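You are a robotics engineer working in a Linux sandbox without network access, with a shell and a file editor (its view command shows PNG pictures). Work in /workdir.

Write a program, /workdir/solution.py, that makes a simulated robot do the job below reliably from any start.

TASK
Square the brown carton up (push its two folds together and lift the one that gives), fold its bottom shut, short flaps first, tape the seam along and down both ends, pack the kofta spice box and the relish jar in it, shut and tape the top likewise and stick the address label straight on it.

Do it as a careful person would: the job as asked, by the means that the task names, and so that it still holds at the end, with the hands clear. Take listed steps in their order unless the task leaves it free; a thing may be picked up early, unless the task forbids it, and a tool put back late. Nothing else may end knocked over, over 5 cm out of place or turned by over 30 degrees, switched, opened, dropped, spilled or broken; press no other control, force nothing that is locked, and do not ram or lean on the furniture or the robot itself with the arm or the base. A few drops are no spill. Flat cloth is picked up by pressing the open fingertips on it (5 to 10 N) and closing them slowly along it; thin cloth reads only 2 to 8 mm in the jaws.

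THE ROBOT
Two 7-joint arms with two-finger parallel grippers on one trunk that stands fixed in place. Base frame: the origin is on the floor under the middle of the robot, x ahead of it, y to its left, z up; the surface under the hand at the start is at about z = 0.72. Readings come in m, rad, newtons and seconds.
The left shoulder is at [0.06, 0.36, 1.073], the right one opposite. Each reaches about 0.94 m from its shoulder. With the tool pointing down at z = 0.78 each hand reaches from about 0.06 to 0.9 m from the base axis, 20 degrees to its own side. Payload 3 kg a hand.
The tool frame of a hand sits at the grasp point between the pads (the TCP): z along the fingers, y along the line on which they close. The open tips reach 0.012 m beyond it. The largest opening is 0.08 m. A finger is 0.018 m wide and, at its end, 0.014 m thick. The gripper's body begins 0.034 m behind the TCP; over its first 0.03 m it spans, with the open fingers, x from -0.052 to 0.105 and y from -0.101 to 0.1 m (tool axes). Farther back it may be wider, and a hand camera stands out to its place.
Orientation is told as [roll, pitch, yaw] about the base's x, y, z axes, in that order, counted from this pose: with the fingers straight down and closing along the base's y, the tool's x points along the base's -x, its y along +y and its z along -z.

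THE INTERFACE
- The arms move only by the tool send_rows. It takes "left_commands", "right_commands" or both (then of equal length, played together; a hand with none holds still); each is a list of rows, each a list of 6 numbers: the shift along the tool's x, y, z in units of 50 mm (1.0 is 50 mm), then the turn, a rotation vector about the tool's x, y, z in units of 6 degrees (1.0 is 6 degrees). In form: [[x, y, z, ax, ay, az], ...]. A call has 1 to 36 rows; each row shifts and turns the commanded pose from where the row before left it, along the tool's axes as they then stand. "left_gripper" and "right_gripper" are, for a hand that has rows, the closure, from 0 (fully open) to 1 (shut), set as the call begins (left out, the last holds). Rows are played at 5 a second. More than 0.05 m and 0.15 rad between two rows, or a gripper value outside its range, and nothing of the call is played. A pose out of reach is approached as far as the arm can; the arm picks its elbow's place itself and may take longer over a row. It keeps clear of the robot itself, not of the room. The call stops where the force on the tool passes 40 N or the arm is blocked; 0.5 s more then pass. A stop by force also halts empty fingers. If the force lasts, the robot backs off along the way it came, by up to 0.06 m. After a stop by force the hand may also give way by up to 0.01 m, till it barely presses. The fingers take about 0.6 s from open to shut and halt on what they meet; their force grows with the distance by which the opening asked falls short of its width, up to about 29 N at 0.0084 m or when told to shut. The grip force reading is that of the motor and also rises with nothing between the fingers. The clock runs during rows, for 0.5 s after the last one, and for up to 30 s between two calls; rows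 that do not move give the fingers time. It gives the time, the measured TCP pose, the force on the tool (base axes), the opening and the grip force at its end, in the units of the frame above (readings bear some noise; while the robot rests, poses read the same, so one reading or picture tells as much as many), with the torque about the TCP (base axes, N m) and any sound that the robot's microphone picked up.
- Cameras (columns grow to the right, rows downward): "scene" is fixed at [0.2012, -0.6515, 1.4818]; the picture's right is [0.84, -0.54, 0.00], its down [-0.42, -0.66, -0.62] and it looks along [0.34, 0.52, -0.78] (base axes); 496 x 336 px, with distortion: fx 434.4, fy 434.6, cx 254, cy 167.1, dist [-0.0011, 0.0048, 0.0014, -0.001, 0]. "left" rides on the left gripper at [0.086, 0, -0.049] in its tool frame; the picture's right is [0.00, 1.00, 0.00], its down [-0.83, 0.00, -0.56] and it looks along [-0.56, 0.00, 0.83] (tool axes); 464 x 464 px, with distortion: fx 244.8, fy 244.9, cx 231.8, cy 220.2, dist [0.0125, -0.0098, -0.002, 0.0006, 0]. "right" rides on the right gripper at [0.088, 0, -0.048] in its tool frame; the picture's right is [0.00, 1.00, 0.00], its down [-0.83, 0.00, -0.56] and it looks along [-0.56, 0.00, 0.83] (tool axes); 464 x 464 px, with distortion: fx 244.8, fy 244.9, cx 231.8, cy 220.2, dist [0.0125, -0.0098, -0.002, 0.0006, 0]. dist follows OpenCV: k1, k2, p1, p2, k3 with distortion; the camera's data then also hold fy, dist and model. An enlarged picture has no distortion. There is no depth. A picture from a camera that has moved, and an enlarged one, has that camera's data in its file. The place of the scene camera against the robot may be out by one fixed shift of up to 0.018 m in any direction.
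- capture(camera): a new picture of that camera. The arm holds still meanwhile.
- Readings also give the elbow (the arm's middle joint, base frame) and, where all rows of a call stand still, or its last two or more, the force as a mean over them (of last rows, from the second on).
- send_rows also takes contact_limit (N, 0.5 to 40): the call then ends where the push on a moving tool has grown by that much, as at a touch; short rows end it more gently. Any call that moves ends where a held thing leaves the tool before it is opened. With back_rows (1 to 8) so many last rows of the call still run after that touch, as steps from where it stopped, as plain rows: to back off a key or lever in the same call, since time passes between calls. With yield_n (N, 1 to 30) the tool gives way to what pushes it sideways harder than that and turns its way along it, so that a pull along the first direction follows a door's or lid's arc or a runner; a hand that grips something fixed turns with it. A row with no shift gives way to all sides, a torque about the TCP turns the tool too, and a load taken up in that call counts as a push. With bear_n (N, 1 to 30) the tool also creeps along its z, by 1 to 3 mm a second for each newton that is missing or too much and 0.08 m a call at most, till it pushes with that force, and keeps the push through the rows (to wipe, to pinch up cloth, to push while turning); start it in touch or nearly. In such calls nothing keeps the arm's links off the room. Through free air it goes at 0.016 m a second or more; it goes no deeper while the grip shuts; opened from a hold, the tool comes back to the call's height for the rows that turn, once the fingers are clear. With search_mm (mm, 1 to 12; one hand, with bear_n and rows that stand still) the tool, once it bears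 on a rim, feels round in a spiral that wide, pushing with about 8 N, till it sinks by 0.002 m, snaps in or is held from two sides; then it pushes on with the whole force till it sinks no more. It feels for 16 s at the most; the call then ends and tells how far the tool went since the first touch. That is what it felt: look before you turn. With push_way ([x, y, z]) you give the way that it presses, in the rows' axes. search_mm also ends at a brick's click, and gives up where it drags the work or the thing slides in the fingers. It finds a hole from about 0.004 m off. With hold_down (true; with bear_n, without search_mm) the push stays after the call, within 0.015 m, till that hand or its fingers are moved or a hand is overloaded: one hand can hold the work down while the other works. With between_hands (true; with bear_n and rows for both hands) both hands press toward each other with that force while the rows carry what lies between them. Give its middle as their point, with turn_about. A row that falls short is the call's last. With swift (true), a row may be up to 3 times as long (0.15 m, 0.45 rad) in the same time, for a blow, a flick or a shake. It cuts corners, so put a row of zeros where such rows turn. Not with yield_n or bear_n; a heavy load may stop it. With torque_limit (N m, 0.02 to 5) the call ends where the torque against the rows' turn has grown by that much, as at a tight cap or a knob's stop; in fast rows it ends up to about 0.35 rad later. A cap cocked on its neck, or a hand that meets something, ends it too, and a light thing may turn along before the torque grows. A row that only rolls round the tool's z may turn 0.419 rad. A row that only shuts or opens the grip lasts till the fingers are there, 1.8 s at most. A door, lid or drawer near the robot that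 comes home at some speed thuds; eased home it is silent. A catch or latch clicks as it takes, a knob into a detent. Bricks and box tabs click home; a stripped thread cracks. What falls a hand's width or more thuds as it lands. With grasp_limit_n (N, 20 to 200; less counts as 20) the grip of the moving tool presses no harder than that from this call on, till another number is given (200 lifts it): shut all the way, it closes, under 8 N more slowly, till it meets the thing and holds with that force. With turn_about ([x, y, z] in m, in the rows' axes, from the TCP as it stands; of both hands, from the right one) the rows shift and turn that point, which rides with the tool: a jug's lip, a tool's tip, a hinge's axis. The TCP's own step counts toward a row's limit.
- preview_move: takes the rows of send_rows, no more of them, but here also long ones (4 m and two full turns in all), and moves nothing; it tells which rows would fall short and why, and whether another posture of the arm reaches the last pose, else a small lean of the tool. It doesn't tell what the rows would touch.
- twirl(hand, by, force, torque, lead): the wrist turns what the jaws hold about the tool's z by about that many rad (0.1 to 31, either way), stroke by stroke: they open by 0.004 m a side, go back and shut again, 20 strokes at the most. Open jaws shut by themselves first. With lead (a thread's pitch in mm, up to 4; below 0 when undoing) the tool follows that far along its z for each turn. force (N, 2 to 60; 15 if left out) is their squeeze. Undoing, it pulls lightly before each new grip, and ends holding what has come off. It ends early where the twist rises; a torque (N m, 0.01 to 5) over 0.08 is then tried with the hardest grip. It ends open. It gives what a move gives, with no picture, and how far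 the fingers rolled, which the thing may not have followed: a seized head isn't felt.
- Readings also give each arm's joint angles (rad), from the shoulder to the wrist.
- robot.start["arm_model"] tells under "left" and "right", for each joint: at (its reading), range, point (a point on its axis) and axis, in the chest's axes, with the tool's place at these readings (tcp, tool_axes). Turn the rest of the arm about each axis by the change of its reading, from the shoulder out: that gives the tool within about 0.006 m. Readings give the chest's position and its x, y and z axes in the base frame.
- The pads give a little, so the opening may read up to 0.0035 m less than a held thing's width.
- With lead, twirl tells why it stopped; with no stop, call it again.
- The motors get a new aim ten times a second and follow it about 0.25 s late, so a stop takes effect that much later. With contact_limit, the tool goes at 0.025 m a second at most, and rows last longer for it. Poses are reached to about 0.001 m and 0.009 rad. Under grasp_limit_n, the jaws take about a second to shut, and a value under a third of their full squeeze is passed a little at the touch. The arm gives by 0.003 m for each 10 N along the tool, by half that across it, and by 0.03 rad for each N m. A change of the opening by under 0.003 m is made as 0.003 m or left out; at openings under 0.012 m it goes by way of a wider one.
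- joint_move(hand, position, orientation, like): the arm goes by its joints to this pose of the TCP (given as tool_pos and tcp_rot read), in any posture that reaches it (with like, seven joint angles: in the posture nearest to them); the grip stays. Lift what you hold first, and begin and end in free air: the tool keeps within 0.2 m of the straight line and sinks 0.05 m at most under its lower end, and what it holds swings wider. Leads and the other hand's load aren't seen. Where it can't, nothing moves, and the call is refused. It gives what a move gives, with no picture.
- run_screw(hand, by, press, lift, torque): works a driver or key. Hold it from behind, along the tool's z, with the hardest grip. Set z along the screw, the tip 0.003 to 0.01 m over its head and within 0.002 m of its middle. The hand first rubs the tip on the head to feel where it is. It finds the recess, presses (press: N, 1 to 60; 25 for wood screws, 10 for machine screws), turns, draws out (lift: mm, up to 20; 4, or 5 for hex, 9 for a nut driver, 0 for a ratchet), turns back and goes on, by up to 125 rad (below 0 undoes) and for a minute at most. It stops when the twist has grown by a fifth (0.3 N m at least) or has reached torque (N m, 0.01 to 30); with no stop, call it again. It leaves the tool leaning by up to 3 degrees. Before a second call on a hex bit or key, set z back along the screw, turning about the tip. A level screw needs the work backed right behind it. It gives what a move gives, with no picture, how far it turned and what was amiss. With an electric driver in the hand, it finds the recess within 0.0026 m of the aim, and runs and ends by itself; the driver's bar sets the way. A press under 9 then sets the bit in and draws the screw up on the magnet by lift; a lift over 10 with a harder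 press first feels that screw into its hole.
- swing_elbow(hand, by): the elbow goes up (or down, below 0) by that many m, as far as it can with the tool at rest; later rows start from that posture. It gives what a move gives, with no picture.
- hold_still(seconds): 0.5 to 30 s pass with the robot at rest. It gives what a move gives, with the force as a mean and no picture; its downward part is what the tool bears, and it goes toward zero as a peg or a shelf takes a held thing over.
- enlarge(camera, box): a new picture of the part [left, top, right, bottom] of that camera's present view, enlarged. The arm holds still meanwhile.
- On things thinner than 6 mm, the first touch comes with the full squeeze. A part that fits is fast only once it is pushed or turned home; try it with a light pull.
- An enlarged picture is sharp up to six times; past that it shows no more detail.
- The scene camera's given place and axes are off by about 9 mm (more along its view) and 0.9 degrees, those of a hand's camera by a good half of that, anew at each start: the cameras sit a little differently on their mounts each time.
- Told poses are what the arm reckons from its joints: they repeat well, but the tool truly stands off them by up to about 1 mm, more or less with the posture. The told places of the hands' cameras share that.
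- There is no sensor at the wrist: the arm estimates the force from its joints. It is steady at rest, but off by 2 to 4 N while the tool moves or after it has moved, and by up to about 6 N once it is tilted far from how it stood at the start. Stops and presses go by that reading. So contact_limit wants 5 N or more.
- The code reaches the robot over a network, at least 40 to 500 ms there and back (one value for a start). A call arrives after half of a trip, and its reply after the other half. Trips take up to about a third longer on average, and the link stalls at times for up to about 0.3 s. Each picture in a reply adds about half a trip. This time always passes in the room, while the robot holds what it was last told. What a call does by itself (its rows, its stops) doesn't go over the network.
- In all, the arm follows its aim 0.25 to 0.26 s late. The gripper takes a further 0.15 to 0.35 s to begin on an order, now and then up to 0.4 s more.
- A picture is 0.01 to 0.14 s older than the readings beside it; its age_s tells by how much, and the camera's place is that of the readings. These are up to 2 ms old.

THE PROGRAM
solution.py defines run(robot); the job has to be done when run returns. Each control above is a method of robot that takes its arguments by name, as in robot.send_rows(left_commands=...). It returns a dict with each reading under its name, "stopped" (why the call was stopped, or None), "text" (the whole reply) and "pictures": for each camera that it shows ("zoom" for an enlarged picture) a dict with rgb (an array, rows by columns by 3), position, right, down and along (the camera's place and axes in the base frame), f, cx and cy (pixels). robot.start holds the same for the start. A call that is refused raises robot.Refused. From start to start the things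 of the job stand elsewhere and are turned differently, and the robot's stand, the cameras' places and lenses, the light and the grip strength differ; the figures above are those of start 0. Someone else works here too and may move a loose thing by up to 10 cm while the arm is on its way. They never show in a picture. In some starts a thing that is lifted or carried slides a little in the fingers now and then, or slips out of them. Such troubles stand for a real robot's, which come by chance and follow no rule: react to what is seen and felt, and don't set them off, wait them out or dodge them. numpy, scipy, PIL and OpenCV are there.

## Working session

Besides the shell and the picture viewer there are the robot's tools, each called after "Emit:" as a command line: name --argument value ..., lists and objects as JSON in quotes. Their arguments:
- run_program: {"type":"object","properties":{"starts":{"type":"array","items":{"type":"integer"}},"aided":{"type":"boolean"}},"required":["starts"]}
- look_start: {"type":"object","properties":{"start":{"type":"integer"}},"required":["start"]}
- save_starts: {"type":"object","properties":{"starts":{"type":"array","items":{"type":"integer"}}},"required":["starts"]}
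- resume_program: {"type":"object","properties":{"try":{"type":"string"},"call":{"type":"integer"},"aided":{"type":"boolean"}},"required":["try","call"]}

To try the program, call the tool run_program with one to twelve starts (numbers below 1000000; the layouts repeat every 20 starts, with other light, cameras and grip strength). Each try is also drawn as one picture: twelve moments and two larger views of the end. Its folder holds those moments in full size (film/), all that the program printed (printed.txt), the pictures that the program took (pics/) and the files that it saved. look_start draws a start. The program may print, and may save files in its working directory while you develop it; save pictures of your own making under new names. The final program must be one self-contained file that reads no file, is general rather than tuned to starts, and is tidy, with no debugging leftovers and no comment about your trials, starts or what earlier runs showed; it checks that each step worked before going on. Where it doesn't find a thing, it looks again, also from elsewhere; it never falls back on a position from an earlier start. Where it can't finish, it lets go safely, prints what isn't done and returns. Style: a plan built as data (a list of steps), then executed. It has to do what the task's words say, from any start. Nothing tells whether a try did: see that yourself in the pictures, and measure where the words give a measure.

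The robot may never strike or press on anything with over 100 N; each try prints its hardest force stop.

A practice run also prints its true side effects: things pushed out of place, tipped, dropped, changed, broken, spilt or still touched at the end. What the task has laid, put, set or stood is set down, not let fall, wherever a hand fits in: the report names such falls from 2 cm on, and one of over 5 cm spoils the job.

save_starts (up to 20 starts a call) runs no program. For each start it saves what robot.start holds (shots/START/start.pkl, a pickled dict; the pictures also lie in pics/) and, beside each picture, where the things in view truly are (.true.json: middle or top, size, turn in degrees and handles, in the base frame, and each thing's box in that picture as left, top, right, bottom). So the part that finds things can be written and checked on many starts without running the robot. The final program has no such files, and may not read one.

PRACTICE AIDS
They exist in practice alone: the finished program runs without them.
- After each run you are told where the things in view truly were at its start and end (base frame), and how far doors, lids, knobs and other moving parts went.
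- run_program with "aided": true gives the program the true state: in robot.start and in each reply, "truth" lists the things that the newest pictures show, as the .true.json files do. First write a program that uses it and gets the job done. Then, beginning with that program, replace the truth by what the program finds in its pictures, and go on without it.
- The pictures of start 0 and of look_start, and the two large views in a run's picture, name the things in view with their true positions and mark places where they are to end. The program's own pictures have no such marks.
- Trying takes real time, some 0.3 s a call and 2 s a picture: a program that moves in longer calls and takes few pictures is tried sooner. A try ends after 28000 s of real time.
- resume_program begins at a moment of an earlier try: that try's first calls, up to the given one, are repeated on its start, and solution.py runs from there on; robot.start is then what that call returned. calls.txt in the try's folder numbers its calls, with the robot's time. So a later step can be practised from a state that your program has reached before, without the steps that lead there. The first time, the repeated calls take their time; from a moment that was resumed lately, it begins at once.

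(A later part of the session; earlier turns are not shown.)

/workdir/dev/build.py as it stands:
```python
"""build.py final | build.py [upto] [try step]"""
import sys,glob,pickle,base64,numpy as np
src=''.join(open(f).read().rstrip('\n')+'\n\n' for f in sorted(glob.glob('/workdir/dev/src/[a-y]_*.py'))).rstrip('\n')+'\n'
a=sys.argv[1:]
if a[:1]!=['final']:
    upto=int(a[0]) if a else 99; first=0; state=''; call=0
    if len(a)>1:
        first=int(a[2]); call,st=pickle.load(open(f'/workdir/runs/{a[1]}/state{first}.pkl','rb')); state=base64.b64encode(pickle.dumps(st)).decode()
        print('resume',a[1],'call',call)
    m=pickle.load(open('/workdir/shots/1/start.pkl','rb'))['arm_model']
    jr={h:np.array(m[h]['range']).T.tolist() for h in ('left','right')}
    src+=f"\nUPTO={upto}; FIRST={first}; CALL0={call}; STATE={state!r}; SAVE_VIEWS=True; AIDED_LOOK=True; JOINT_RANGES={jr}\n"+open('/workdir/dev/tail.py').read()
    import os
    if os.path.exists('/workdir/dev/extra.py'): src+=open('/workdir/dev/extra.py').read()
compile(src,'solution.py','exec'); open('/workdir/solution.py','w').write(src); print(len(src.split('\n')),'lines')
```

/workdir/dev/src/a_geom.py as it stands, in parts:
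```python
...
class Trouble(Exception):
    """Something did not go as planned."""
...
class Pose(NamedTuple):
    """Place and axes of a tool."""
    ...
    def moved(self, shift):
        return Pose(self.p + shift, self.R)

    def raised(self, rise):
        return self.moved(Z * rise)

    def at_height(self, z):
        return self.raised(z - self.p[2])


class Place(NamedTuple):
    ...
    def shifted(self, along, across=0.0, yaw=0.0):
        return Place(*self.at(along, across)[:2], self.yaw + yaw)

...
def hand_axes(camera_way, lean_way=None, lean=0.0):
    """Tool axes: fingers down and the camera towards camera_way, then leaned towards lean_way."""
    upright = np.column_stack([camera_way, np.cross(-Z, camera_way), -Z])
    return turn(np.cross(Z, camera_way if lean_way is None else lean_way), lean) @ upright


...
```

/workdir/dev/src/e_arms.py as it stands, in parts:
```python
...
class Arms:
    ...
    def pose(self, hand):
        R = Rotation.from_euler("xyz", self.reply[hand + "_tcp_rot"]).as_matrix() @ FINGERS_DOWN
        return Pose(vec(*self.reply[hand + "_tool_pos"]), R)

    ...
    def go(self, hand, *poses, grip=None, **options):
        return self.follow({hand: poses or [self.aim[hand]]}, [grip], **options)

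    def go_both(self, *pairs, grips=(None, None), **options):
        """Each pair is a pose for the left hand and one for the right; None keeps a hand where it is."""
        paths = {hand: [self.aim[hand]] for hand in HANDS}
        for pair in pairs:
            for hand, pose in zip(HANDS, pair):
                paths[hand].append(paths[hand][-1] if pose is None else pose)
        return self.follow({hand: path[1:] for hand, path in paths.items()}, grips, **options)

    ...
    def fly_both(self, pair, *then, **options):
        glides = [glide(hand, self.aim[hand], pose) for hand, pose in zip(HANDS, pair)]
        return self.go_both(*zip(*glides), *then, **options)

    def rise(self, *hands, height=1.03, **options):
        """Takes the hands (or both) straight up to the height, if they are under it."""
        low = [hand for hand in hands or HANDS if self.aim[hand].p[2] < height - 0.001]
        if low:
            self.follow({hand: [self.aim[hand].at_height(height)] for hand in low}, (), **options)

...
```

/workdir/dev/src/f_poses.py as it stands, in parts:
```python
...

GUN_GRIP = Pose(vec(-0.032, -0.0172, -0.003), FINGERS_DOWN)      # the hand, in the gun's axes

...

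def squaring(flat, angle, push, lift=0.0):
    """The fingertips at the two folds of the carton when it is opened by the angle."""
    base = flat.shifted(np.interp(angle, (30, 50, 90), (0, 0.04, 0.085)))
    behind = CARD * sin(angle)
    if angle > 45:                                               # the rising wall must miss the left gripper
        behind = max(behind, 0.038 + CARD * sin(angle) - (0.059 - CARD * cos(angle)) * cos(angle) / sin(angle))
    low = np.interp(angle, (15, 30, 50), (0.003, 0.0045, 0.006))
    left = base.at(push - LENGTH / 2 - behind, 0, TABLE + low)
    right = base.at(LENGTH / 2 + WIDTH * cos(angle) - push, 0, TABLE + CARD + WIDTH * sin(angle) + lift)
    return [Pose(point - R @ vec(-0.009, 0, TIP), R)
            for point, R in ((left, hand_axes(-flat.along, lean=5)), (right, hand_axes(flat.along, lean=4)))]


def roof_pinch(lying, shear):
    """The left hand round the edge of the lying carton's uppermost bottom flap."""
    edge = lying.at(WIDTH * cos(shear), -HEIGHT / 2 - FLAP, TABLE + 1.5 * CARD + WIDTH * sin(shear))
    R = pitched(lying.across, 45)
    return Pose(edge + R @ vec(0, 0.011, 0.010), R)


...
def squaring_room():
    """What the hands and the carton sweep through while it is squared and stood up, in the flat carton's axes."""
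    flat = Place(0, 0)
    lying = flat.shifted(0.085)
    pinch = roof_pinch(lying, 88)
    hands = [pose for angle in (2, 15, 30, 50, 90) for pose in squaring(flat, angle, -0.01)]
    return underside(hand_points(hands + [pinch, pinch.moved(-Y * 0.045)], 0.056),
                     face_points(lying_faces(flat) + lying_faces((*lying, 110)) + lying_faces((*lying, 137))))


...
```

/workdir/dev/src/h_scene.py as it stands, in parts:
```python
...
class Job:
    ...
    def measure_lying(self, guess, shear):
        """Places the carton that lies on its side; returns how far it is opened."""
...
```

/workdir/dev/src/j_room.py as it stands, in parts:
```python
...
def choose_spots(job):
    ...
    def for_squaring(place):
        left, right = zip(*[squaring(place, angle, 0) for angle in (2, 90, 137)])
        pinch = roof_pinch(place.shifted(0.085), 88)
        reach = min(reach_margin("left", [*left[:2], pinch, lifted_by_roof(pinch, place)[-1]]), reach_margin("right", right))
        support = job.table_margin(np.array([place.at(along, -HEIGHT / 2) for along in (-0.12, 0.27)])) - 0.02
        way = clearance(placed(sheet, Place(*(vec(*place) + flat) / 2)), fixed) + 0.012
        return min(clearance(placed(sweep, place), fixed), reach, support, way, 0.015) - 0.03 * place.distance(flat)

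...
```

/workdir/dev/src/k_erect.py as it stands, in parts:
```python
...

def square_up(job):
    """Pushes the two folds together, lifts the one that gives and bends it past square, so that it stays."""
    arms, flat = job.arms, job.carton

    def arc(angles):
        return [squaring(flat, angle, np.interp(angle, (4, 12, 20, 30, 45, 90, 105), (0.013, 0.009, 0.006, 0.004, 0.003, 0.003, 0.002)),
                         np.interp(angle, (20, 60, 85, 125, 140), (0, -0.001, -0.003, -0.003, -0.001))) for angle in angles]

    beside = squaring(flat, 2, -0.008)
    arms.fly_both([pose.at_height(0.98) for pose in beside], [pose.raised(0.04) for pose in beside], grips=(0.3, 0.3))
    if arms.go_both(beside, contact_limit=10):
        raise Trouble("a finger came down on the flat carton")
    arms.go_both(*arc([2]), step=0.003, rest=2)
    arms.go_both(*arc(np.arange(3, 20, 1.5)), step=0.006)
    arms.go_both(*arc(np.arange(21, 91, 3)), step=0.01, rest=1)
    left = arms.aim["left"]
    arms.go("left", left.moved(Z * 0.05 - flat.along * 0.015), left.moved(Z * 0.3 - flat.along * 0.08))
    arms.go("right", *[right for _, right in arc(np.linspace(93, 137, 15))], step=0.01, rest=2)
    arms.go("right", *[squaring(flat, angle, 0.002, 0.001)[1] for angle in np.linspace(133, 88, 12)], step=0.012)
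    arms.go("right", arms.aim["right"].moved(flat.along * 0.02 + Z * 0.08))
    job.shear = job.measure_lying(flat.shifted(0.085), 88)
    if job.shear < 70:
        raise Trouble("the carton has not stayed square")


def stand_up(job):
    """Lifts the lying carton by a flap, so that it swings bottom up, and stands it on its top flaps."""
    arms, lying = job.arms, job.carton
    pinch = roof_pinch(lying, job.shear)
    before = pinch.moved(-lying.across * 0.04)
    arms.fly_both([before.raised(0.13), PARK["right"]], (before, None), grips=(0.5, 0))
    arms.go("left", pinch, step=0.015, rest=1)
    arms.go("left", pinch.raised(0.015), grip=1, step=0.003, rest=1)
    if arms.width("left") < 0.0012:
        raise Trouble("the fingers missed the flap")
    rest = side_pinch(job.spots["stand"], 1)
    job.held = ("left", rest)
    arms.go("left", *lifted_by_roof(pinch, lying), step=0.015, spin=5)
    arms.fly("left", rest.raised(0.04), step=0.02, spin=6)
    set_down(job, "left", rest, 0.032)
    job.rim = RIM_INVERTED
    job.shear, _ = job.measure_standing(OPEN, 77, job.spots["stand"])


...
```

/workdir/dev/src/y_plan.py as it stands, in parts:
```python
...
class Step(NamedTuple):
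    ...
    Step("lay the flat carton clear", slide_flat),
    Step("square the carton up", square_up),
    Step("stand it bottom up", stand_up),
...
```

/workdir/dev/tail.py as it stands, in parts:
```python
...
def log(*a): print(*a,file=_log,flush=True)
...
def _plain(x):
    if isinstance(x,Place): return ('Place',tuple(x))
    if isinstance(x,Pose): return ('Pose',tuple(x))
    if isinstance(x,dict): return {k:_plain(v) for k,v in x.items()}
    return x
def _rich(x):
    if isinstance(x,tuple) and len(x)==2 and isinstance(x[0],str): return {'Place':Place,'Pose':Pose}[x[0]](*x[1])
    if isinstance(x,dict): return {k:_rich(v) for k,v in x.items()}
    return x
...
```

```bash
cd /workdir/dev && python - <<'E'
s=open('tail.py').read()
s=s.replace("""    if isinstance(x,dict): return {k:_plain(v)""","""    if isinstance(x,Block): return ('Block',tuple(x))
    if isinstance(x,list): return [_plain(v) for v in x]
    if isinstance(x,tuple): return ('tuple',[_plain(v) for v in x])
    if isinstance(x,dict): return {k:_plain(v)""")
s=s.replace("""return {'Place':Place,'Pose':Pose}[x[0]](*x[1])""","""return tuple(_rich(x[1])) if x[0]=='tuple' else {'Place':Place,'Pose':Pose,'Block':Block}[x[0]](*x[1])
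    if isinstance(x,list): return [_rich(v) for v in x]""")
open('tail.py','w').write(s)
E
python build.py 99
```

```text
1630 lines
```

Emit:
run_program --starts '[1]' --aided true

```text
start 1: the program ran to its end; ended at 125 s after 57 calls; force stops 0; side effects: none; picture: runs/070_start1/film.png
truly, at the start (base frame, m): brown carton middle [0.55, -0.175, 0.722], turned -90.0 degrees; kofta spice box middle [0.508, 0.16, 0.74], turned 68.0 degrees; brown carton inside top [0.505, -0.175, 0.798], turned -90.0 degrees; relish jar middle [0.414, 0.169, 0.752], turned 52.0 degrees; address label middle [0.645, 0.08, 0.795], turned -90.0 degrees; brown carton back wall middle [0.55, -0.325, 0.731], turned to 178.0 degrees (shut 90.0, open 0.0); brown carton left wall middle [0.55, -0.14, 0.728], turned to 2.0 degrees (shut 90.0, open 0.0); brown carton back top flap middle [0.639, -0.325, 0.731], turned to 0.0 degrees (shut 90.0, open 0.0); brown carton front top flap middle [0.639, -0.175, 0.722], turned to 0.0 degrees (shut 90.0, open 0.0); brown carton left top flap middle [0.635, -0.14, 0.728], turned to 0.0 degrees (shut 90.0, open 0.0); brown carton back bottom flap middle [0.461, -0.325, 0.731], turned to 0.0 degrees (shut 90.0, open 0.0); brown carton front bottom flap middle [0.461, -0.175, 0.722], turned to 0.0 degrees (shut 90.0, open 0.0); label feeder middle [0.671, 0.08, 0.757], turned -90.0 degrees; brown carton left bottom flap middle [0.465, -0.14, 0.728], turned to 0.0 degrees (shut 90.0, open 0.0); brown carton right bottom flap middle [0.465, -0.36, 0.724], turned to -0.0 degrees (shut 90.0, open 0.0); leaflet middle [0.899, -0.25, 0.853], turned -90.0 degrees
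truly, at the end (base frame, m): brown carton middle [0.495, -0.126, 0.722], turned -90.0 degrees; kofta spice box middle [0.508, 0.16, 0.74], turned 68.0 degrees; brown carton inside top [0.45, -0.126, 0.798], turned -90.0 degrees; relish jar middle [0.429, 0.244, 0.752], turned 52.0 degrees; address label middle [0.645, 0.08, 0.795], turned -90.0 degrees; brown carton back bottom flap middle [0.406, -0.257, 0.798], turned to 0.1 degrees (shut 90.0, open 0.0); brown carton back wall middle [0.494, -0.257, 0.798], turned to 151.0 degrees (shut 90.0, open 0.0); brown carton left bottom flap middle [0.41, -0.081, 0.762], turned to 0.0 degrees (shut 90.0, open 0.0); brown carton back top flap middle [0.583, -0.257, 0.798], turned to 0.0 degrees (shut 90.0, open 0.0); brown carton right bottom flap middle [0.409, -0.303, 0.758], turned to -0.0 degrees (shut 90.0, open 0.0); brown carton right wall middle [0.494, -0.303, 0.758], turned to 29.0 degrees (shut 90.0, open 0.0); brown carton left wall middle [0.495, -0.081, 0.762], turned to 29.0 degrees (shut 90.0, open 0.0); brown carton right top flap middle [0.579, -0.303, 0.758], turned to -0.0 degrees (shut 90.0, open 0.0); brown carton front bottom flap middle [0.406, -0.126, 0.722], turned to 0.0 degrees (shut 90.0, open 0.0); brown carton left top flap middle [0.58, -0.081, 0.762], turned to 0.0 degrees (shut 90.0, open 0.0); red tape gun middle [0.514, -0.606, 0.749], turned 10.0 degrees
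truly, parts that move: brown carton back wall turns from 90 (shut) to 0 (open) degrees: 178 at the start, 96.4 to 178 on the way, 151 at the end; brown carton left wall turns from 90 (shut) to 0 (open) degrees: 2 at the start, 2 to 83.7 on the way, 29 at the end; brown carton back top flap turns from 90 (shut) to 0 (open) degrees: 0 at the start, 0 to 0 on the way, 0 at the end; brown carton front top flap turns from 90 (shut) to 0 (open) degrees: 0 at the start, 0 to 0.1 on the way, 0.1 at the end; brown carton left top flap turns from 90 (shut) to 0 (open) degrees: 0 at the start, 0 to 0 on the way, 0 at the end; brown carton back bottom flap turns from 90 (shut) to 0 (open) degrees: 0 at the start, 0 to 0.1 on the way, 0.1 at the end; brown carton front bottom flap turns from 90 (shut) to 0 (open) degrees: 0 at the start, 0 to 0.1 on the way, 0 at the end; brown carton left bottom flap turns from 90 (shut) to 0 (open) degrees: 0 at the start, 0 to 0 on the way, 0 at the end
Stopped: the carton has not stayed square. Not done: square the carton up; stand it bottom up; fold the bottom's short flaps; turn it for taping; fold
```

```bash
cd /workdir/runs; d=$(ls -d *_start* | tail -1); cat $d/log.txt | cut -c1-230
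```

```text
== 0 look over the table (call 0)
1 2s survey:1017<action:1615 |L 488 120 1126 F 0 1 -0 w80.0 |R 488 -400 1127 F -1 -2 1 w80.0 | c 550 -175 722 y-90 t0 w2 b 0 -0 0 0 t 0 ? 0 0 
   look v002l survey:1018<action:1615
   look v003r survey:1018<action:1615
4 6s survey:1024<action:1615 |R 495 -242 981 F -0 -2 1 w80.0 | c 550 -175 722 y-90 t0 w2 b 0 -0 0 0 t 0 ? 0 0 
   look v005r survey:1024<action:1615
6 11s survey:1024<action:1615 |R 520 -298 1008 F -0 0 -2 w80.0 | c 550 -175 722 y-90 t0 w2 b 0 -0 0 0 t 0 ? 0 0 
   look v007r survey:1024<action:1615
8 15s survey:1024<action:1615 |R 547 -279 1002 F -1 -0 -1 w80.0 | c 550 -175 722 y-90 t0 w2 b 0 -0 0 0 t 0 ? 0 0 
   look v009r survey:1024<action:1615
10 19s survey:1025<action:1615 |R 450 -520 1080 F -0 0 0 w80.0 | c 550 -175 722 y-90 t0 w2 b 0 -0 0 0 t 0 ? 0 0 
11 23s survey:1024<action:1615 |L 542 -16 981 F -1 2 -0 w80.0 | c 550 -175 722 y-90 t0 w2 b 0 -0 0 0 t 0 ? 0 0 
   look v012l survey:1024<action:1615
13 28s survey:1024<action:1615 |L 566 40 1008 F -0 -1 -1 w80.0 | c 550 -175 722 y-90 t0 w2 b 0 -0 0 0 t 0 ? 0 0 
   look v014l survey:1024<action:1615
15 32s survey:1024<action:1615 |L 593 22 1002 F 0 -0 -1 w80.0 | c 550 -175 722 y-90 t0 w2 b 0 -0 0 0 t 0 ? 0 0 
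   look v016l survey:1024<action:1615
17 36s survey:1025<action:1615 |L 400 251 1078 F 0 0 -0 w80.0 | c 550 -175 722 y-90 t0 w2 b 0 -0 0 0 t 0 ? 0 0 
   cpu 6s  carton=(0.550,-0.175,-90)[0,0,-0] label=(0.644,0.079,0)[-1,-1,0] gun=(0.514,-0.605,10)[0,1,-0] leaflet=(0.804,-0.254,0)[2,-4,0] jar=(0.413,0.168,0)[-1,-1] box=(0.507,0.158,68)[-2,0,0] | c 550 -175 722 y-90 t0 w2 b 0 -0 
== 1 make room (call 18)
19 48s take:1095<relocate:1133 |L 413 168 914 F -0 0 1 w80.0 | c 550 -175 722 y-90 t0 w2 b 0 -0 0 0 t 0 ? 0 0 
   look v020l take:1096<relocate:1133
21 51s take:1101<relocate:1133 |L 415 166 835 F 0 0 -1 w80.0 | c 550 -175 722 y-90 t0 w2 b 0 -0 0 0 t 0 ? 0 0 
22 54s take:1102<relocate:1133 |L 415 166 774 F 1 0 1 w80.0 | c 550 -175 722 y-90 t0 w2 b 0 -0 0 0 t 0 ? 0 0 
23 56s take:1105<relocate:1133 |L 415 166 774 F -0 1 -0 w51.2 | c 550 -175 722 y-90 t0 w2 b 0 -0 0 0 t 0 ? 0 0 
24 58s take:1109<relocate:1133 |L 415 166 804 F 1 0 -4 w51.2 | c 550 -175 722 y-90 t0 w2 b 0 -0 0 0 t 0 ? 0 0 
25 59s rise:692<take:1110 |L 415 165 980 F -0 -1 -4 w51.2 | c 550 -175 722 y-90 t0 w2 b 0 -0 0 0 t 0 ? 0 0 
26 62s relocate:1147<clear_room:1160 |L 430 241 979 F -0 0 -2 w51.2 | c 550 -175 722 y-90 t0 w2 b 0 -0 0 0 t 0 ? 0 0 
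27 64s set_down:1117<relocate:1149 |L 430 240 795 F 1 1 -2 w51.2 | c 550 -175 722 y-90 t0 w2 b 0 -0 0 0 t 0 ? 0 0 
28 66s set_down:1118<relocate:1149 |L 430 241 774 F -0 1 1 w51.2 | c 550 -175 722 y-90 t0 w2 b 0 -0 0 0 t 0 ? 0 0 
29 68s set_down:1119<relocate:1149 |L 430 241 774 F 2 0 -1 w80.0 | c 550 -175 722 y-90 t0 w2 b 0 -0 0 0 t 0 ? 0 0 
30 70s relocate:1150<clear_room:1160 |L 429 240 914 F -0 -1 -1 w80.0 j4:0.28 | c 550 -175 722 y-90 t0 w2 b 0 -0 0 0 t 0 ? 0 0 
   look v031l relocate:1151<clear_room:1160
32 72s rise:692<relocate:1152 |L 429 241 1030 F -0 0 -2 w80.0 | c 550 -175 722 y-90 t0 w2 b 0 -0 0 0 t 0 ? 0 0 
33 74s clear_room:1161<action:1615 |L 400 251 1079 F 1 0 -1 w80.0 | c 550 -175 722 y-90 t0 w2 b 0 -0 0 0 t 0 ? 0 0 
   cpu 5s  carton=(0.550,-0.175,-90)[0,0,-0] label=(0.644,0.079,0)[-1,-1,0] gun=(0.514,-0.605,10)[0,1,-0] leaflet=(0.804,-0.254,0)[2,-4,0] jar=(0.429,0.240,0)[0,-4] box=(0.507,0.158,68)[-2,0,0] | c 550 -175 722 y-90 t0 w2 b 0 -0 0
== 2 lay the flat carton clear (call 34)
35 77s find_flat:1170<slide_flat:1178 |R 509 -250 1008 F -1 -1 1 w80.0 | c 550 -175 722 y-90 t0 w2 b 0 -0 0 0 t 0 ? 0 0 
   look v036r find_flat:1170<slide_flat:1178
37 80s slide_flat:1185<action:1615 |R 551 -250 759 F -1 -1 0 w80.0 | c 550 -175 722 y-90 t0 w2 b 0 -0 0 0 t 0 ? 0 0 
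38 82s slide_flat:1186<action:1615 |R 551 -250 744 F -10 -2 24 w79.8 | c 550 -175 722 y-90 t0 w2 b 0 -0 0 0 t 0 ? 0 0 
39 84s slide_flat:1187<action:1615 |R 496 -206 744 F 7 -7 20 w80.0 | c 496 -132 722 y-90 t0 w2 b 0 -0 0 0 t 0 ? 0 0 
40 86s rise:692<find_flat:1169 |R 490 -205 1030 F 0 -0 -0 w80.0 | c 492 -131 722 y-90 t0 w2 b 0 -0 0 0 t 0 ? 0 0 
41 89s find_flat:1170<slide_flat:1178 |R 449 -205 1008 F 2 -0 2 w80.0 | c 492 -131 722 y-90 t0 w2 b 0 -0 0 0 t 0 ? 0 0 
   look v042r find_flat:1170<slide_flat:1178
   cpu 1s  carton=(0.493,-0.131,-90)[-0,1,-0] label=(0.644,0.079,0)[-1,-1,0] gun=(0.514,-0.605,10)[0,1,-0] leaflet=(0.804,-0.254,0)[2,-4,0] jar=(0.429,0.240,0)[0,-4] box=(0.507,0.158,68)[-2,0,0] | c 492 -131 722 y-90 t0 w2 b 0 -0 
== 3 square the carton up (call 43)
44 95s square_up:1201<action:1615 |L 493 -2 774 F -0 0 1 w56.1 |R 492 -408 780 F 1 -2 1 w56.1 | c 492 -131 722 y-90 t0 w2 b 0 -0 0 0 t 0 ? 0 0 
45 97s square_up:1202<action:1615 |L 493 -1 734 F -1 0 -0 w56.1 |R 493 -408 740 F -1 0 2 w56.1 | c 492 -131 722 y-90 t0 w2 b 0 -0 0 0 t 0 ? 0 0 
46 100s square_up:1204<action:1615 |L 495 -10 734 F -3 31 5 w56.3 |R 493 -398 740 F -0 -33 1 w56.1 | c 494 -129 722 y-90 t0 w2 b 0 -0 0 0 t 0 ? 0 0 
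47 103s square_up:1205<action:1615 |L 494 -9 733 F 0 16 -1 w56.1 |R 493 -390 785 F -1 -14 1 w56.1 | c 493 -129 722 y-90 t0 w20 b 0 -0 0 0 t 0 ? 0 0 
48 109s square_up:1206<action:1615 |L 497 -51 742 F -1 19 12 w56.1 |R 494 -335 884 F -1 -14 6 w56.1 | c 495 -200 722 y-91 t0 w84 b 0 -0 0 0 t 0 ? 0 0 
49 111s square_up:1208<action:1615 |L 494 24 1037 F 0 1 -2 w56.1 | c 495 -126 722 y-90 t0 w29 b 0 -0 0 0 t 0 ? 0 0 
50 115s square_up:1209<action:1615 |R 493 -224 836 F -1 -2 1 w56.1 | c 495 -126 722 y-90 t0 w29 b 0 -0 0 0 t 0 ? 0 0 
51 118s square_up:1210<action:1615 |R 493 -336 886 F -1 -1 -0 w56.1 | c 495 -126 722 y-90 t0 w29 b 0 -0 0 0 t 0 ? 0 0 
52 120s square_up:1211<action:1615 |R 493 -357 965 F -0 -2 -1 w56.1 | c 495 -126 722 y-90 t0 w29 b 0 -0 0 0 t 0 ? 0 0 
53 120s rise:692<watch:977 |R 493 -356 1009 F 0 -1 -0 w56.1 | c 495 -126 722 y-90 t0 w29 b 0 -0 0 0 t 0 ? 0 0 
54 123s watch:978<measure_lying:984 |L 372 -96 1120 F 1 0 -1 w80.0 |R 449 -380 1120 F 0 -0 -1 w80.0 | c 495 -126 722 y-90 t0 w29 b 0 -0 0 0 t 0 ? 0 0 
   look v055l watch:980<measure_lying:984
   look v056r watch:980<measure_lying:984
!! TROUBLE Trouble('the carton has not stayed square') 1214
   cpu 1s  carton=(0.493,-0.126,-90)[0,-2,0] label=(0.644,0.079,0)[-1,-1,0] gun=(0.514,-0.605,10)[0,1,-0] leaflet=(0.804,-0.254,0)[2,-4,0] jar=(0.429,0.240,0)[0,-4] box=(0.507,0.158,68)[-2,0,0] | c 495 -126 722 y-90 t0 w29 b 0 -0 
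```

```bash
cd /workdir/dev && grep -n "def square" -A48 base.py; grep -n "square" ext.py | head
```

```text
147:def square(b, top=150):
148-    T=b.truth
149-    c=V(*T['brown carton']['centre']); c[2]=0.72; a=rot(Z,T['brown carton']['yaw'])@X
150-    left,right=sq_geo(c,a)
151-    pl,pr=left(2,-0.01),right(2,-0.01,0.0)
152-    go2(b,[(pl[0]+Z*0.05,pl[1]),pl],[(pr[0]+Z*0.05,pr[1]),pr],gl=0.3,gr=0.3,step=0.02,pad=1)
153-    b.shot('left'); b.shot('right')
154-    go2(b,left(2,0.013),right(2,0.013,0.0),step=0.003,pad=2); s1(b,'push')
155-    D=lambda th: np.interp(th,[4,12,20,30,45,90],[0.013,0.009,0.006,0.004,0.003,0.003])
156-    DZ=lambda th: np.interp(th,[20,60,85,125,140],[0.0,-0.001,-0.003,-0.003,-0.001])
157-    last=2
158-    for th in (8,20,30,45,60,75,90):
159-        ts=np.linspace(last,th,6)[1:]
160-        go2(b,[left(t,D(t)) for t in ts],[right(t,D(t),DZ(t)) for t in ts],step=0.006,pad=2); last=th
161-        s1(b,f'arc {th}')
162-    p,R=b.cmd['left']; b.go('left',[(p-a*0.02+Z*0.05,R),(p-a*0.1+Z*0.2,R)]); s1(b,'left away')
163-    for th in (105,120,top,120,105,90):
164-        ts=np.linspace(last,th,6)[1:]
165-        b.go('right',[right(t,0.002,DZ(t) if th>last else 0.001) for t in ts],step=0.008,pad=2); last=th
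166-        s1(b,f'arc {th}')
167-    p,R=b.cmd['right']; b.go('right',(p+a*0.02+Z*0.08,R)); b.shot('right'); fl(b,'squared')
168-def squeeze_pose(M,Rc,side,dn,U,alpha,over):
169-    """Rc columns: A (long axis), D (bottom->top), N. side +1: hand on +A end. U in carton coords (d,n)."""
170-    A,D,N=Rc.T; u=unit(D*U[0]+N*U[1]); al=np.radians(alpha)
171-    R=frame(-u*np.cos(al)-side*A*np.sin(al), x=side*A*np.cos(al)-u*np.sin(al))
172-    return tcp(M+side*A*(0.1135-over)+D*dn[0]+N*dn[1],R),R
173-def carry(b,poses,dn,U,alpha,over,**kw):
174-    return go2(b,[squeeze_pose(M,Rc,-1,dn,U,alpha,over) for M,Rc in poses],[squeeze_pose(M,Rc,1,dn,U,alpha,over) for M,Rc in poses],**kw)
175-def lean(deg): return (np.sin(np.radians(deg)),np.cos(np.radians(deg)))
176-def turn_poses(P,a,roll,alpha,over,ul=20,al=42):
177-    """P: middle of the pivot axis. Left hand is a fixed pivot, the right hand leans away by roll degrees."""
178-    Rc=np.column_stack([a,np.cross(Z,a),Z])
179-    return squeeze_pose(P,Rc,-1,(0,0),lean(ul),al,over),squeeze_pose(P,Rc,1,(0,0),lean(roll),alpha,over)
180-def turn_go(b,states,**kw):
181-    ps=[turn_poses(*s) for s in states]
182-    return go2(b,[p[0] for p in ps],[p[1] for p in ps],**kw)
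183-def flap_hand(out,tilt):
184-    """tool pointing down, leaning outward by tilt, camera on the outward side"""
185-    t=np.radians(tilt); return frame(-Z*np.cos(t)-out*np.sin(t),x=out)
186-def ang(b):
187-    T=b.truth; f=lambda n: T.get('brown carton '+n,{}).get('now')
188-    c=T['brown carton']
189-    return f"c={c['centre']} y{c['yaw']} t{c['tilt']} w{f('left wall')} bot {[f(s+' bottom flap') for s in('left','right','front','back')]} top {[f(s+' top flap') for s in('left','right','front','back')]} FL{b.force('left')} FR{b.force('right')}"
190-def tipc(R,n):
191-    """offset from the TCP of the fingertip point that leads along -n (closed gripper)"""
192-    l=R.T@(-n); return R@V(np.sign(l[0])*0.009*min(1,abs(l[0])*8),0,0.012 if l[2]>-0.05 else 0.0)
193-def inward(h,out,th,r,tilt,off=0.0):
194-    """fingertip on the outer face of a flap folded in by th"""
195-    t=np.radians(th); R=flap_hand(out,tilt)
```

View /workdir/runs/070_start1/film.png

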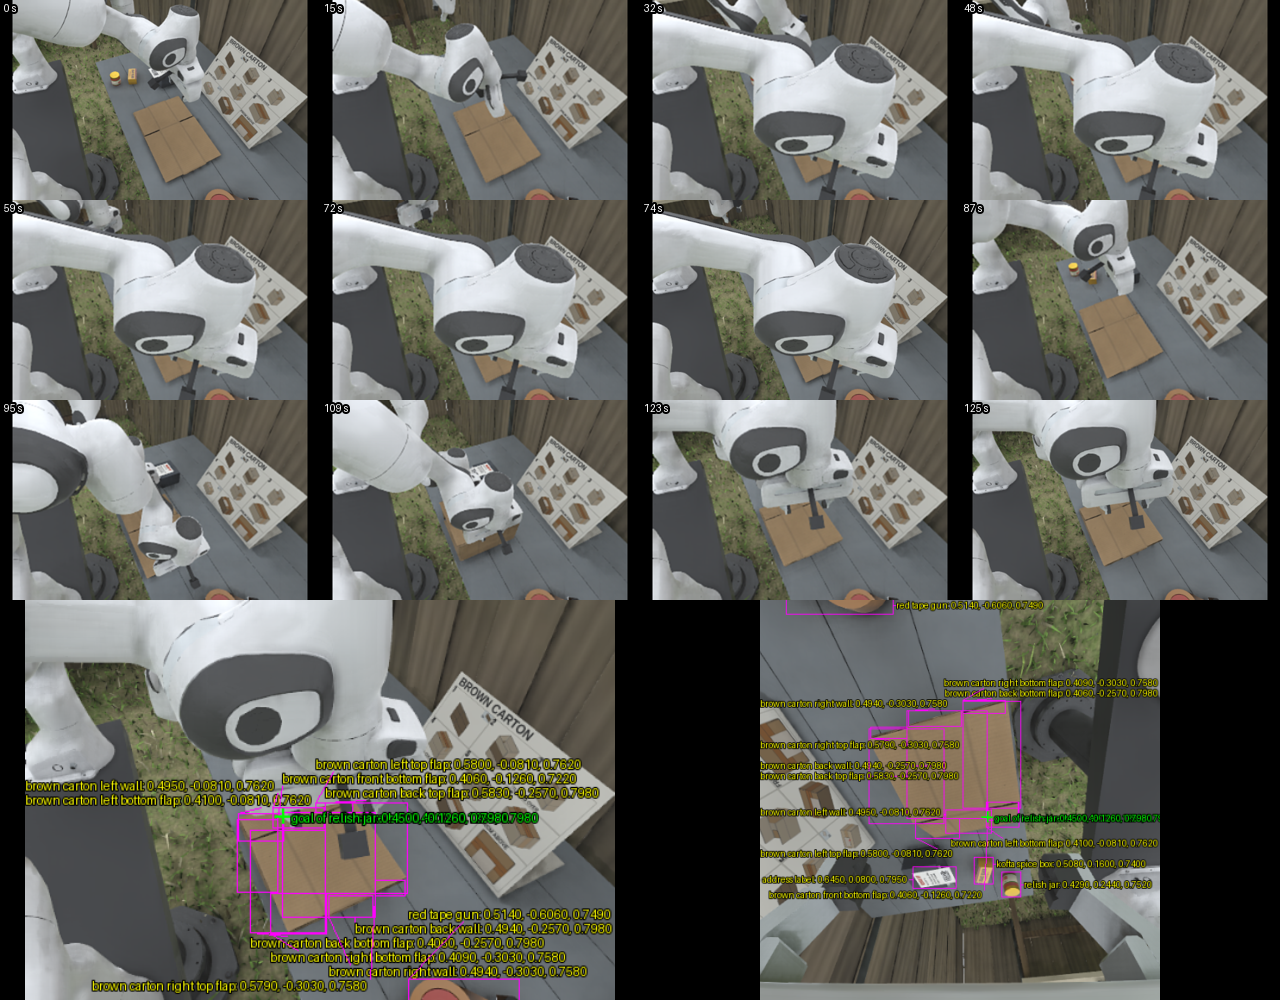

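```bash
cd /workdir/dev && grep -n "def sq_geo" -A16 base.py; grep -n "def tcp" -A4 base.py; grep -n "def s1" -A5 base.py; cat ../runs/017_start1/printed.txt | head -30 | cut -c1-220
```

```text
134:def sq_geo(c,a):
135-    RL=hand(a,5); RR=hand(-a,5)
136-    S=lambda th: np.interp(th,[30,50,90],[0,0.04,0.085])
137-    def left(th,d):
138-        t=np.radians(th); c2=c+a*S(th); HL=c2-a*0.11+Z*0.0035
139-        p=tcp(c2-a*(0.11+0.0035*np.sin(t)-d)+Z*np.interp(th,[15,30,50],[0.003,0.0045,0.006]),RL)
140-        s=(0.059-0.0035*np.cos(t))/np.sin(t); y=-s*np.cos(t)+0.0035*np.sin(t)+0.048
141-        if th>45 and y-d>(HL-p)@a: p=p+a*((HL-p)@a-(y-d))
142-        return p,RL
143-    def right(th,d,dz):
144-        t=np.radians(th); C=c+a*(S(th)+0.11)+Z*0.0035+0.15*(np.cos(t)*a+np.sin(t)*Z)
145-        return tcp(C-a*d+Z*dz,RR),RR
146-    return left,right
147-def square(b, top=150):
148-    T=b.truth
149-    c=V(*T['brown carton']['centre']); c[2]=0.72; a=rot(Z,T['brown carton']['yaw'])@X
150-    left,right=sq_geo(c,a)
111:def tcp(corner,R): return corner-R@V(-0.009,0,0.012)
112-def fl(b,tag=''):
113-    T=b.truth; c=T.get('brown carton',{})
114-    f=lambda n: T.get('brown carton '+n,{}).get('now')
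115-    print(tag,f"c={c.get('centre')} y{c.get('yaw')} t{c.get('tilt')} w{f('left wall')} bot lrfb",[f(s+' bottom flap') for s in('left','right','front','back')],'top',[f(s+' top flap') for s in('left','right','front','back')],'FL',b.force('left'),'FR',b.force('right'))
101:def s1(b,tag=''):
102-    T=b.truth; c=T.get('brown carton',{})
103-    f=lambda n: T.get('brown carton '+n,{}).get('now')
104-    print(f"{tag} L{b.pose('left')[0]} F{b.force('left')} R{b.pose('right')[0]} F{b.force('right')} c={c.get('centre')} y{c.get('yaw')} t{c.get('tilt')} w{f('left wall')}")
105-
106-def jm(b,h,p,R,like=None):
push L[ 0.5526 -0.0558  0.733 ] F[-2.9 28.5  5. ] R[ 0.5506 -0.4441  0.7412] F[  0.  -28.6   0. ] c=[0.552, -0.175, 0.722] y-90.0 t0 w2.2
arc 8 L[ 0.5525 -0.0555  0.733 ] F[-0.8 22.5  2.4] R[ 0.5507 -0.4422  0.7571] F[  0.7 -22.4   1.3] c=[0.552, -0.175, 0.722] y-90.0 t0 w8.3
arc 20 L[ 0.5507 -0.0543  0.733 ] F[ 0.  10.1 -3.2] R[ 0.5502 -0.4343  0.7862] F[  0.2 -10.9   0.6] c=[0.551, -0.174, 0.722] y-90.0 t0 w20.0
arc 30 L[ 0.5503 -0.0538  0.7336] F[ 1.1  7.2 -3.1] R[ 0.5506 -0.4234  0.8096] F[-0.3 -7.9  0.6] c=[0.55, -0.174, 0.722] y-90.0 t0 w30.0
arc 45 L[ 0.5503 -0.0858  0.7347] F[ 0.5  6.3 -1.8] R[ 0.55   -0.4331  0.8402] F[-0.5 -3.9  1.1] c=[0.55, -0.207, 0.723] y-90.0 t1 w45.1
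arc 60 L[ 0.5507 -0.1163  0.737 ] F[0.2 6.2 1.3] R[ 0.5502 -0.4368  0.8633] F[-0.1 -4.8  0.2] c=[0.551, -0.238, 0.722] y-90.0 t0 w57.8
arc 75 L[ 0.5534 -0.1317  0.7407] F[-0.4 16.5  7.9] R[ 0.5498 -0.4386  0.8774] F[ -0.6 -12.1  -0.2] c=[0.553, -0.26, 0.724] y-90.0 t1 w65.6
arc 90 L[ 0.5554 -0.1501  0.7434] F[ 1.7 19.7 12.2] R[ 0.5504 -0.4363  0.8837] F[ -1.2 -14.1   4.3] c=[0.555, -0.297, 0.722] y-90.0 t0 w82.6
left away L[ 0.5497 -0.0565  0.9369] F[ 0.  -1.1 -0.6] R[ 0.551  -0.4324  0.8841] F[-0.1 -3.5  8.9] c=[0.552, -0.298, 0.722] y-89.0 t0 w84.4
arc 105 L[ 0.5495 -0.056   0.9371] F[-0.1 -1.2 -0.7] R[ 0.5508 -0.3934  0.8832] F[-2.6 -2.4 17.2] c=[0.552, -0.298, 0.722] y-89.0 t0 w99.3
arc 120 L[ 0.5497 -0.0561  0.9369] F[ 0.2 -0.4 -0.8] R[ 0.551  -0.3565  0.864 ] F[1.4 1.9 8.3] c=[0.553, -0.316, 0.722] y-89.0 t0 w122.0
arc 135 L[ 0.5496 -0.0562  0.937 ] F[ 0.3 -0.5 -0.9] R[ 0.5512 -0.3285  0.8432] F[-0.6 -5.8 11.3] c=[0.553, -0.315, 0.722] y-90.0 t0 w135.0
  stopped right stopped in row 4 (right hand): the force on the tool passed its limit at 49 N (the readings are from after the
arc 150 L[ 0.55   -0.0557  0.9369] F[-0.1  0.   0.1] R[ 0.5545 -0.323   0.8435] F[1.3 1.  2.8] c=[0.557, -0.309, 0.722] y-90.0 t0 w135.0
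  stopped right stopped in row 4 (right hand): the force on the tool passed its limit at 52 N (the readings are from after the
arc 135 L[ 0.5499 -0.0558  0.9371] F[ 0.3 -0.1 -1.1] R[ 0.5553 -0.3202  0.8437] F[ 0.6 -1.4  4.2] c=[0.558, -0.306, 0.722] y-90.0 t0 w135.0
arc 120 L[ 0.5499 -0.0559  0.9372] F[-0.4  0.3 -0.2] R[ 0.5497 -0.3578  0.865 ] F[-0.2 -0.3 -0.5] c=[0.554, -0.316, 0.722] y-90.0 t0 w121.5
arc 105 L[ 0.5498 -0.0559  0.9372] F[-0.8  0.7  0.5] R[ 0.5497 -0.3943  0.8801] F[-0.5  0.1  1. ] c=[0.554, -0.316, 0.722] y-90.0 t0 w106.3
arc 90 L[ 0.5498 -0.0558  0.9372] F[-0.7  0.7  0.5] R[ 0.5498 -0.4331  0.885 ] F[-0.8 -0.9  2.5] c=[0.554, -0.316, 0.722] y-90.0 t0 w91.4
squared c=[0.554, -0.316, 0.722] y-90.0 t0 w88.0 bot lrfb [0.0, -0.0, 0.1, 0.0] top [0.0, -0.0, 0.2, 0.0] FL [-0.7  0.2 -0.2] FR [-0.6 -0.1  0.8]
later c=[0.554, -0.316, 0.722] y-90.0 t0 w88.0 bot lrfb [0.0, -0.0, 0.1, 0.0] top [0.0, -0.0, 0.2, 0.0] FL [-0.9  0.2 -0.1] FR [-0.6  0.   1.2]
```

```bash
cd /workdir/runs; grep -l "left away" */printed.txt; ls 017_start1; grep -n "def sq_geo" -A14 017_start1/solution.py 2>/dev/null; cat ../dev/e8.py ../dev/e7.py 2>/dev/null | head -80
```

```text
015_start1/printed.txt
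016_start1/printed.txt
017_start1/printed.txt
026_start21/printed.txt
026_start41/printed.txt
051_start21/printed.txt
calls.txt
film
film.png
pics
printed.txt
solution.py
sq_end.pkl
sq_end.png
sq_top.pkl
sq_top.png
130:def sq_geo(c,a):
131-    RL=hand(a,5); RR=hand(-a,5)
132-    S=lambda th: np.interp(th,[30,50,90],[0,0.045,0.14])
133-    def left(th,d):
134-        t=np.radians(th); c2=c+a*S(th); HL=c2-a*0.11+Z*0.0035
135-        p=tcp(c2-a*(0.11+0.0035*np.sin(t)-d)+Z*np.interp(th,[15,30,50],[0.003,0.0045,0.006]),RL)
136-        s=(0.059-0.0035*np.cos(t))/np.sin(t); y=-s*np.cos(t)+0.0035*np.sin(t)+0.048
137-        if th>45 and y-d>(HL-p)@a: p=p+a*((HL-p)@a-(y-d))
138-        return p,RL
139-    def right(th,d,dz):
140-        t=np.radians(th); C=c+a*(S(th)+0.11)+Z*0.0035+0.15*(np.cos(t)*a+np.sin(t)*Z)
141-        return tcp(C-a*d+Z*dz,RR),RR
142-    return left,right
143-def square(b, top=150):
144-    T=b.truth
def run(robot):
    b=Bot(robot)
    P=V(0.45,-0.25,1.0)
    b.go('left',cam_pose(V(0.45,0.2,1.07),P+Z*0.07,X))
    for i,(yaw,g) in enumerate([(0,0.0),(90,0.0),(-90,1.0)]):
        b.go('right',(P,down(yaw)),grip=g,pad=2)
        p=zoom_at(b,'left',P+Z*0.1,0.17,f'h{i}'); pickle.dump((p,b.pose('right')),open(f'h{i}.pkl','wb'))
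        p=zoom_at(b,'left',P+Z*0.02,0.075,f'f{i}'); pickle.dump((p,b.pose('right')),open(f'f{i}.pkl','wb'))
def run(robot):
    b=Bot(robot)
    c=V(0.55,-0.175,0.722)
    p,R=b.pose('right')
    Gn=gunR(-X,50); s=V(0.4449,-0.1403,0.77)
    b.gun=(R.T@(s-p),R.T@Gn)
    def stroke(s,t,phi,d,L,name):
        G=gunR(t,phi); s=s+Z*RR_
        b.go('right',[gun_pose(b,s+Z*0.06,G),gun_pose(b,s+Z*0.01,G)],step=0.03,pad=1)
        b.go('right',gun_pose(b,s-Z*d,G),step=0.004,pad=8); gs(b,f'{name} down')
        for x in (L,):
            b.go('right',gun_pose(b,s-Z*d+t*x,G),step=0.005,pad=2); gs(b,f'drawn {x:.3f}')
        b.go('right',gun_pose(b,s+Z*0.03+t*(x+0.02),G),step=0.005,pad=2); gs(b,f'up')
        b.shot('left',name)
    stroke(V(0.56,-0.14,0.728),-X,90,0.01,0.07,'u0')
    stroke(V(0.56,-0.14,0.728),-X,127,0.007,0.07,'u1')
    stroke(V(0.50,-0.14,0.728),-X,70,0.007,-0.07,'u2')
    stroke(V(0.71,-0.14,0.72),-X,60,0.007,0.05,'u3')
    stroke(V(0.60,-0.14,0.728),-X,25,0.007,0.05,'u4')
```

```bash
cd /workdir/runs; for d in 026_start21 026_start41 051_start21; do echo $d; grep -E "^(arc (60|75|90|105|120|13)|left away|squared)" $d/printed.txt | head -10 | cut -c1-170; done
```

```text
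026_start21
arc 60 L[ 0.5511 -0.0994  0.7374] F[-1.2  4.4  0.3] R[ 0.5505 -0.4192  0.8629] F[-1.5 -6.5 -1.1] c=[0.55, -0.222, 0.722] y-90.0 t0 w58.3
arc 75 L[ 0.5527 -0.0956  0.7402] F[-0.9 13.8  6.8] R[ 0.5504 -0.4023  0.8774] F[  0.  -11.4   0.7] c=[0.552, -0.225, 0.724] y-90.0 t1 w66.0
arc 90 L[ 0.5545 -0.0947  0.7434] F[-0.9 21.6 12.1] R[ 0.5509 -0.3813  0.8834] F[  0.  -14.7   4.1] c=[0.553, -0.24, 0.722] y-90.0 t0 w81.1
left away L[ 0.5501 -0.0018  0.9381] F[ 0.2  0.8 -0.6] R[ 0.5512 -0.3769  0.8841] F[-1.7 -2.8  5.9] c=[0.551, -0.24, 0.722] y-89.0 t0 w83.2
arc 105 L[ 0.55   -0.0017  0.9382] F[-0.6  0.8 -0.6] R[ 0.5511 -0.3378  0.884 ] F[-4.9 -1.2 18.4] c=[0.551, -0.24, 0.722] y-89.0 t0 w98.3
arc 120 L[ 0.5503 -0.0017  0.9379] F[-0.5  0.7 -0.6] R[ 0.5507 -0.3016  0.8634] F[-0.2  3.2  7.1] c=[0.551, -0.264, 0.722] y-90.0 t0 w122.9
arc 137 L[ 0.5501 -0.0018  0.9381] F[-0.4  0.  -0.9] R[ 0.552  -0.2692  0.8435] F[-2.8 -6.4 19.3] c=[0.552, -0.256, 0.722] y-90.0 t0 w135.0
arc 120 L[ 0.5503 -0.0019  0.9379] F[-0.3  0.  -1. ] R[ 0.5503 -0.3025  0.8652] F[-1.3 -0.1 -0.7] c=[0.55, -0.261, 0.722] y-90.0 t0 w121.5
arc 105 L[ 0.5503 -0.0019  0.9379] F[-0.4  0.  -1. ] R[ 0.5497 -0.3386  0.8804] F[-0.3  1.8  1.3] c=[0.55, -0.261, 0.722] y-90.0 t0 w106.4
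arc 90 L[ 0.5504 -0.0019  0.9379] F[-0.4  0.  -1. ] R[ 0.5498 -0.3773  0.8856] F[-0.7  1.2 -1.2] c=[0.55, -0.261, 0.722] y-90.0 t0 w91.5
026_start41
arc 60 L[ 0.5516 -0.0989  0.7364] F[0.  7.3 1.4] R[ 0.5503 -0.4199  0.8633] F[-0.9 -3.2 -1. ] c=[0.55, -0.221, 0.722] y-90.0 t0 w58.3
arc 75 L[ 0.5534 -0.0953  0.7402] F[-2.4 14.7  9.8] R[ 0.5507 -0.4028  0.8778] F[-0.5 -9.3 -1.6] c=[0.552, -0.225, 0.724] y-90.0 t1 w65.8
arc 90 L[ 0.5551 -0.0942  0.7434] F[-1.3 19.7 11.3] R[ 0.5511 -0.3824  0.8833] F[ -0.3 -11.6   2.1] c=[0.553, -0.239, 0.722] y-90.0 t0 w81.0
left away L[ 0.5504 -0.0015  0.9371] F[ 0.4 -0.3 -1.4] R[ 0.5506 -0.3763  0.881 ] F[ 0.5  2.6 -1.8] c=[0.549, -0.161, 0.722] y-90.0 t0 w27.5
arc 105 L[ 0.5506 -0.0013  0.9374] F[ 1.  -0.5 -1.6] R[ 0.5507 -0.3386  0.8761] F[ 0.9  3.  -1.9] c=[0.549, -0.161, 0.722] y-90.0 t0 w27.5
arc 120 L[ 0.5506 -0.0013  0.9374] F[ 1.1 -0.6 -1.2] R[ 0.5504 -0.3026  0.8611] F[ 0.7  1.9 -1.6] c=[0.549, -0.161, 0.722] y-90.0 t0 w27.5
arc 137 L[ 0.5506 -0.0013  0.9374] F[-0.2 -0.8 -0.2] R[ 0.5505 -0.2681  0.8349] F[ 0.1  2.1 -1.7] c=[0.549, -0.161, 0.722] y-90.0 t0 w27.5
arc 120 L[ 0.5506 -0.0015  0.9374] F[-0.5  0.7  0.6] R[ 0.5507 -0.3023  0.8647] F[ 0.6  2.4 -0.3] c=[0.549, -0.161, 0.722] y-90.0 t0 w27.5
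arc 105 L[ 0.5506 -0.0014  0.9374] F[ 0.2  0.3 -0.2] R[ 0.5503 -0.3384  0.8797] F[ 1.5  3.1 -1.8] c=[0.549, -0.161, 0.722] y-90.0 t0 w27.5
arc 90 L[ 0.5506 -0.0015  0.9374] F[0.3 0.7 0.1] R[ 0.5507 -0.3772  0.8854] F[ 1.   1.2 -1.2] c=[0.549, -0.161, 0.722] y-90.0 t0 w27.5
051_start21
left away ro 682 -153 914 | c 575 -229 846 | flaps 90 90 | F -2 -0 -0 T [ 0.2 -0.3 -0.5] w 0.0221 []
```

```bash
cd /workdir/dev && python - <<'E'
s=open('src/f_poses.py').read()
s=s.replace('''def squaring(flat, angle, push, lift=0.0):
    """The fingertips at the two folds of the carton when it is opened by the angle."""
    base = flat.shifted(np.interp(angle, (30, 50, 90), (0, 0.04, 0.085)))
''','''def squaring(base, angle, push, lift=0.0):
    """The fingertips at the two folds of the carton, which lies on a wall at `base` and is opened by the angle."""
''')
s=s.replace('''            for point, R in ((left, hand_axes(-flat.along, lean=5)), (right, hand_axes(flat.along, lean=4)))]
''','''            for point, R in ((left, hand_axes(-base.along, lean=5)), (right, hand_axes(base.along, lean=4)))]


def drifted(flat, angle):
    """The carton is slid to the right as it opens, so that it has room to lean over to the left."""
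    return flat.shifted(np.interp(angle, (30, 50, 90), (0, 0.04, 0.085)))
''')
s=s.replace('''    lying = flat.shifted(0.085)
    pinch = roof_pinch(lying, 88)
    hands = [pose for angle in (2, 15, 30, 50, 90) for pose in squaring(flat, angle, -0.01)]''','''    lying = flat.shifted(DRIFT)
    pinch = roof_pinch(lying, 88)
    hands = [pose for angle in (2, 15, 30, 50, 90) for pose in squaring(drifted(flat, angle), angle, -0.01)]''')
s=s.replace('''GUN_GRIP = Pose(''','''DRIFT = 0.068                                                    # how far the carton slides while it is squared
GUN_GRIP = Pose(''')
open('src/f_poses.py','w').write(s)
s=open('src/j_room.py').read()
s=s.replace("[squaring(place, angle, 0) for angle in (2, 90, 137)]","[squaring(drifted(place, angle), angle, 0) for angle in (2, 90, 137)]").replace("place.shifted(0.085)","place.shifted(DRIFT)")
open('src/j_room.py','w').write(s)
s=open('src/k_erect.py').read()
a=s.index('def square_up'); b=s.index('def stand_up')
s=s[:a]+'''def square_up(job):
    """Pushes the two folds together, lifts the one that gives and bends it past square, so that it stays."""
    arms, flat, start = job.arms, job.carton, job.shear
    lying = flat.shifted(DRIFT)

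    def opening(angle):
        push = np.interp(angle, (4, 12, 20, 30, 45), (0.013, 0.009, 0.006, 0.004, 0.003))
        return squaring(drifted(flat, angle), angle, push, np.interp(angle, (20, 60, 85), (0, -0.001, -0.003)))

    def bearing_down(angle):
        return squaring(lying, angle, 0.003, np.interp(angle, (95, 120, 137), (-0.006, -0.003, -0.001)))[1]

    beside = squaring(flat, start, -0.008)
    arms.rise()
    arms.fly_both([pose.at_height(0.98) for pose in beside], [pose.raised(0.04) for pose in beside], grips=(0.3, 0.3))
    if arms.go_both(beside, contact_limit=10):
        raise Trouble("a finger came down on the flat carton")
    arms.go_both(opening(start), step=0.003, rest=2)
    arms.go_both(*[opening(angle) for angle in (*np.arange(3, 20, 1.5), *np.arange(21, 91, 3)) if angle > start], step=0.01)
    arms.go("right", bearing_down(84), step=0.002, rest=1)
    left = arms.aim["left"].moved(-flat.along * 0.025)
    arms.go("left", left, step=0.005)
    arms.go("left", left.moved(Z * 0.3 - flat.along * 0.05))
    arms.go("right", *map(bearing_down, np.linspace(87, 136, 17)), step=0.01, rest=2)
    arms.go("right", *[squaring(lying, angle, 0.002, 0.001)[1] for angle in np.linspace(133, 88, 12)], step=0.012)
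    arms.go("right", arms.aim["right"].moved(flat.along * 0.02 + Z * 0.08))
    job.shear = job.measure_lying(lying, 88)
    if job.shear < 60:
        raise Trouble("the carton has not stayed square")


'''+s[b:]
open('src/k_erect.py','w').write(s)
s=open('src/y_plan.py').read()
s=s.replace('Step("square the carton up", square_up)','Step("square the carton up", square_up, tries=3)')
open('src/y_plan.py','w').write(s)
E
python build.py 99 070_start1 3
cat > /workdir/dev/lg.sh <<'E'
#!/bin/bash
# lg.sh [dir-pattern] [from step] [to step]
cd /workdir/runs; d=$(ls -d ${1:-}*_start* 2>/dev/null | tail -1); [ -d "$1" ] && d=$1; echo $d
awk -v a=${2:-0} -v b=${3:-99} '/^== /{k=$2} k>=a&&k<=b' $d/log.txt | grep -v -E "^ +look|watch:|^[0-9]+ [0-9]+s rise:" | sed -E 's/<action:[0-9]+//; s/ -0( |$)/ 0\1/g; s/ -0( |$)/ 0\1/g; s/ (label|gun|leaflet)=\([^)]*\)(\[[^]]*\])?//g' | cut -c1-${W:-210}
E
chmod +x lg.sh
```

```text
resume 070_start1 call 43
1641 lines
```

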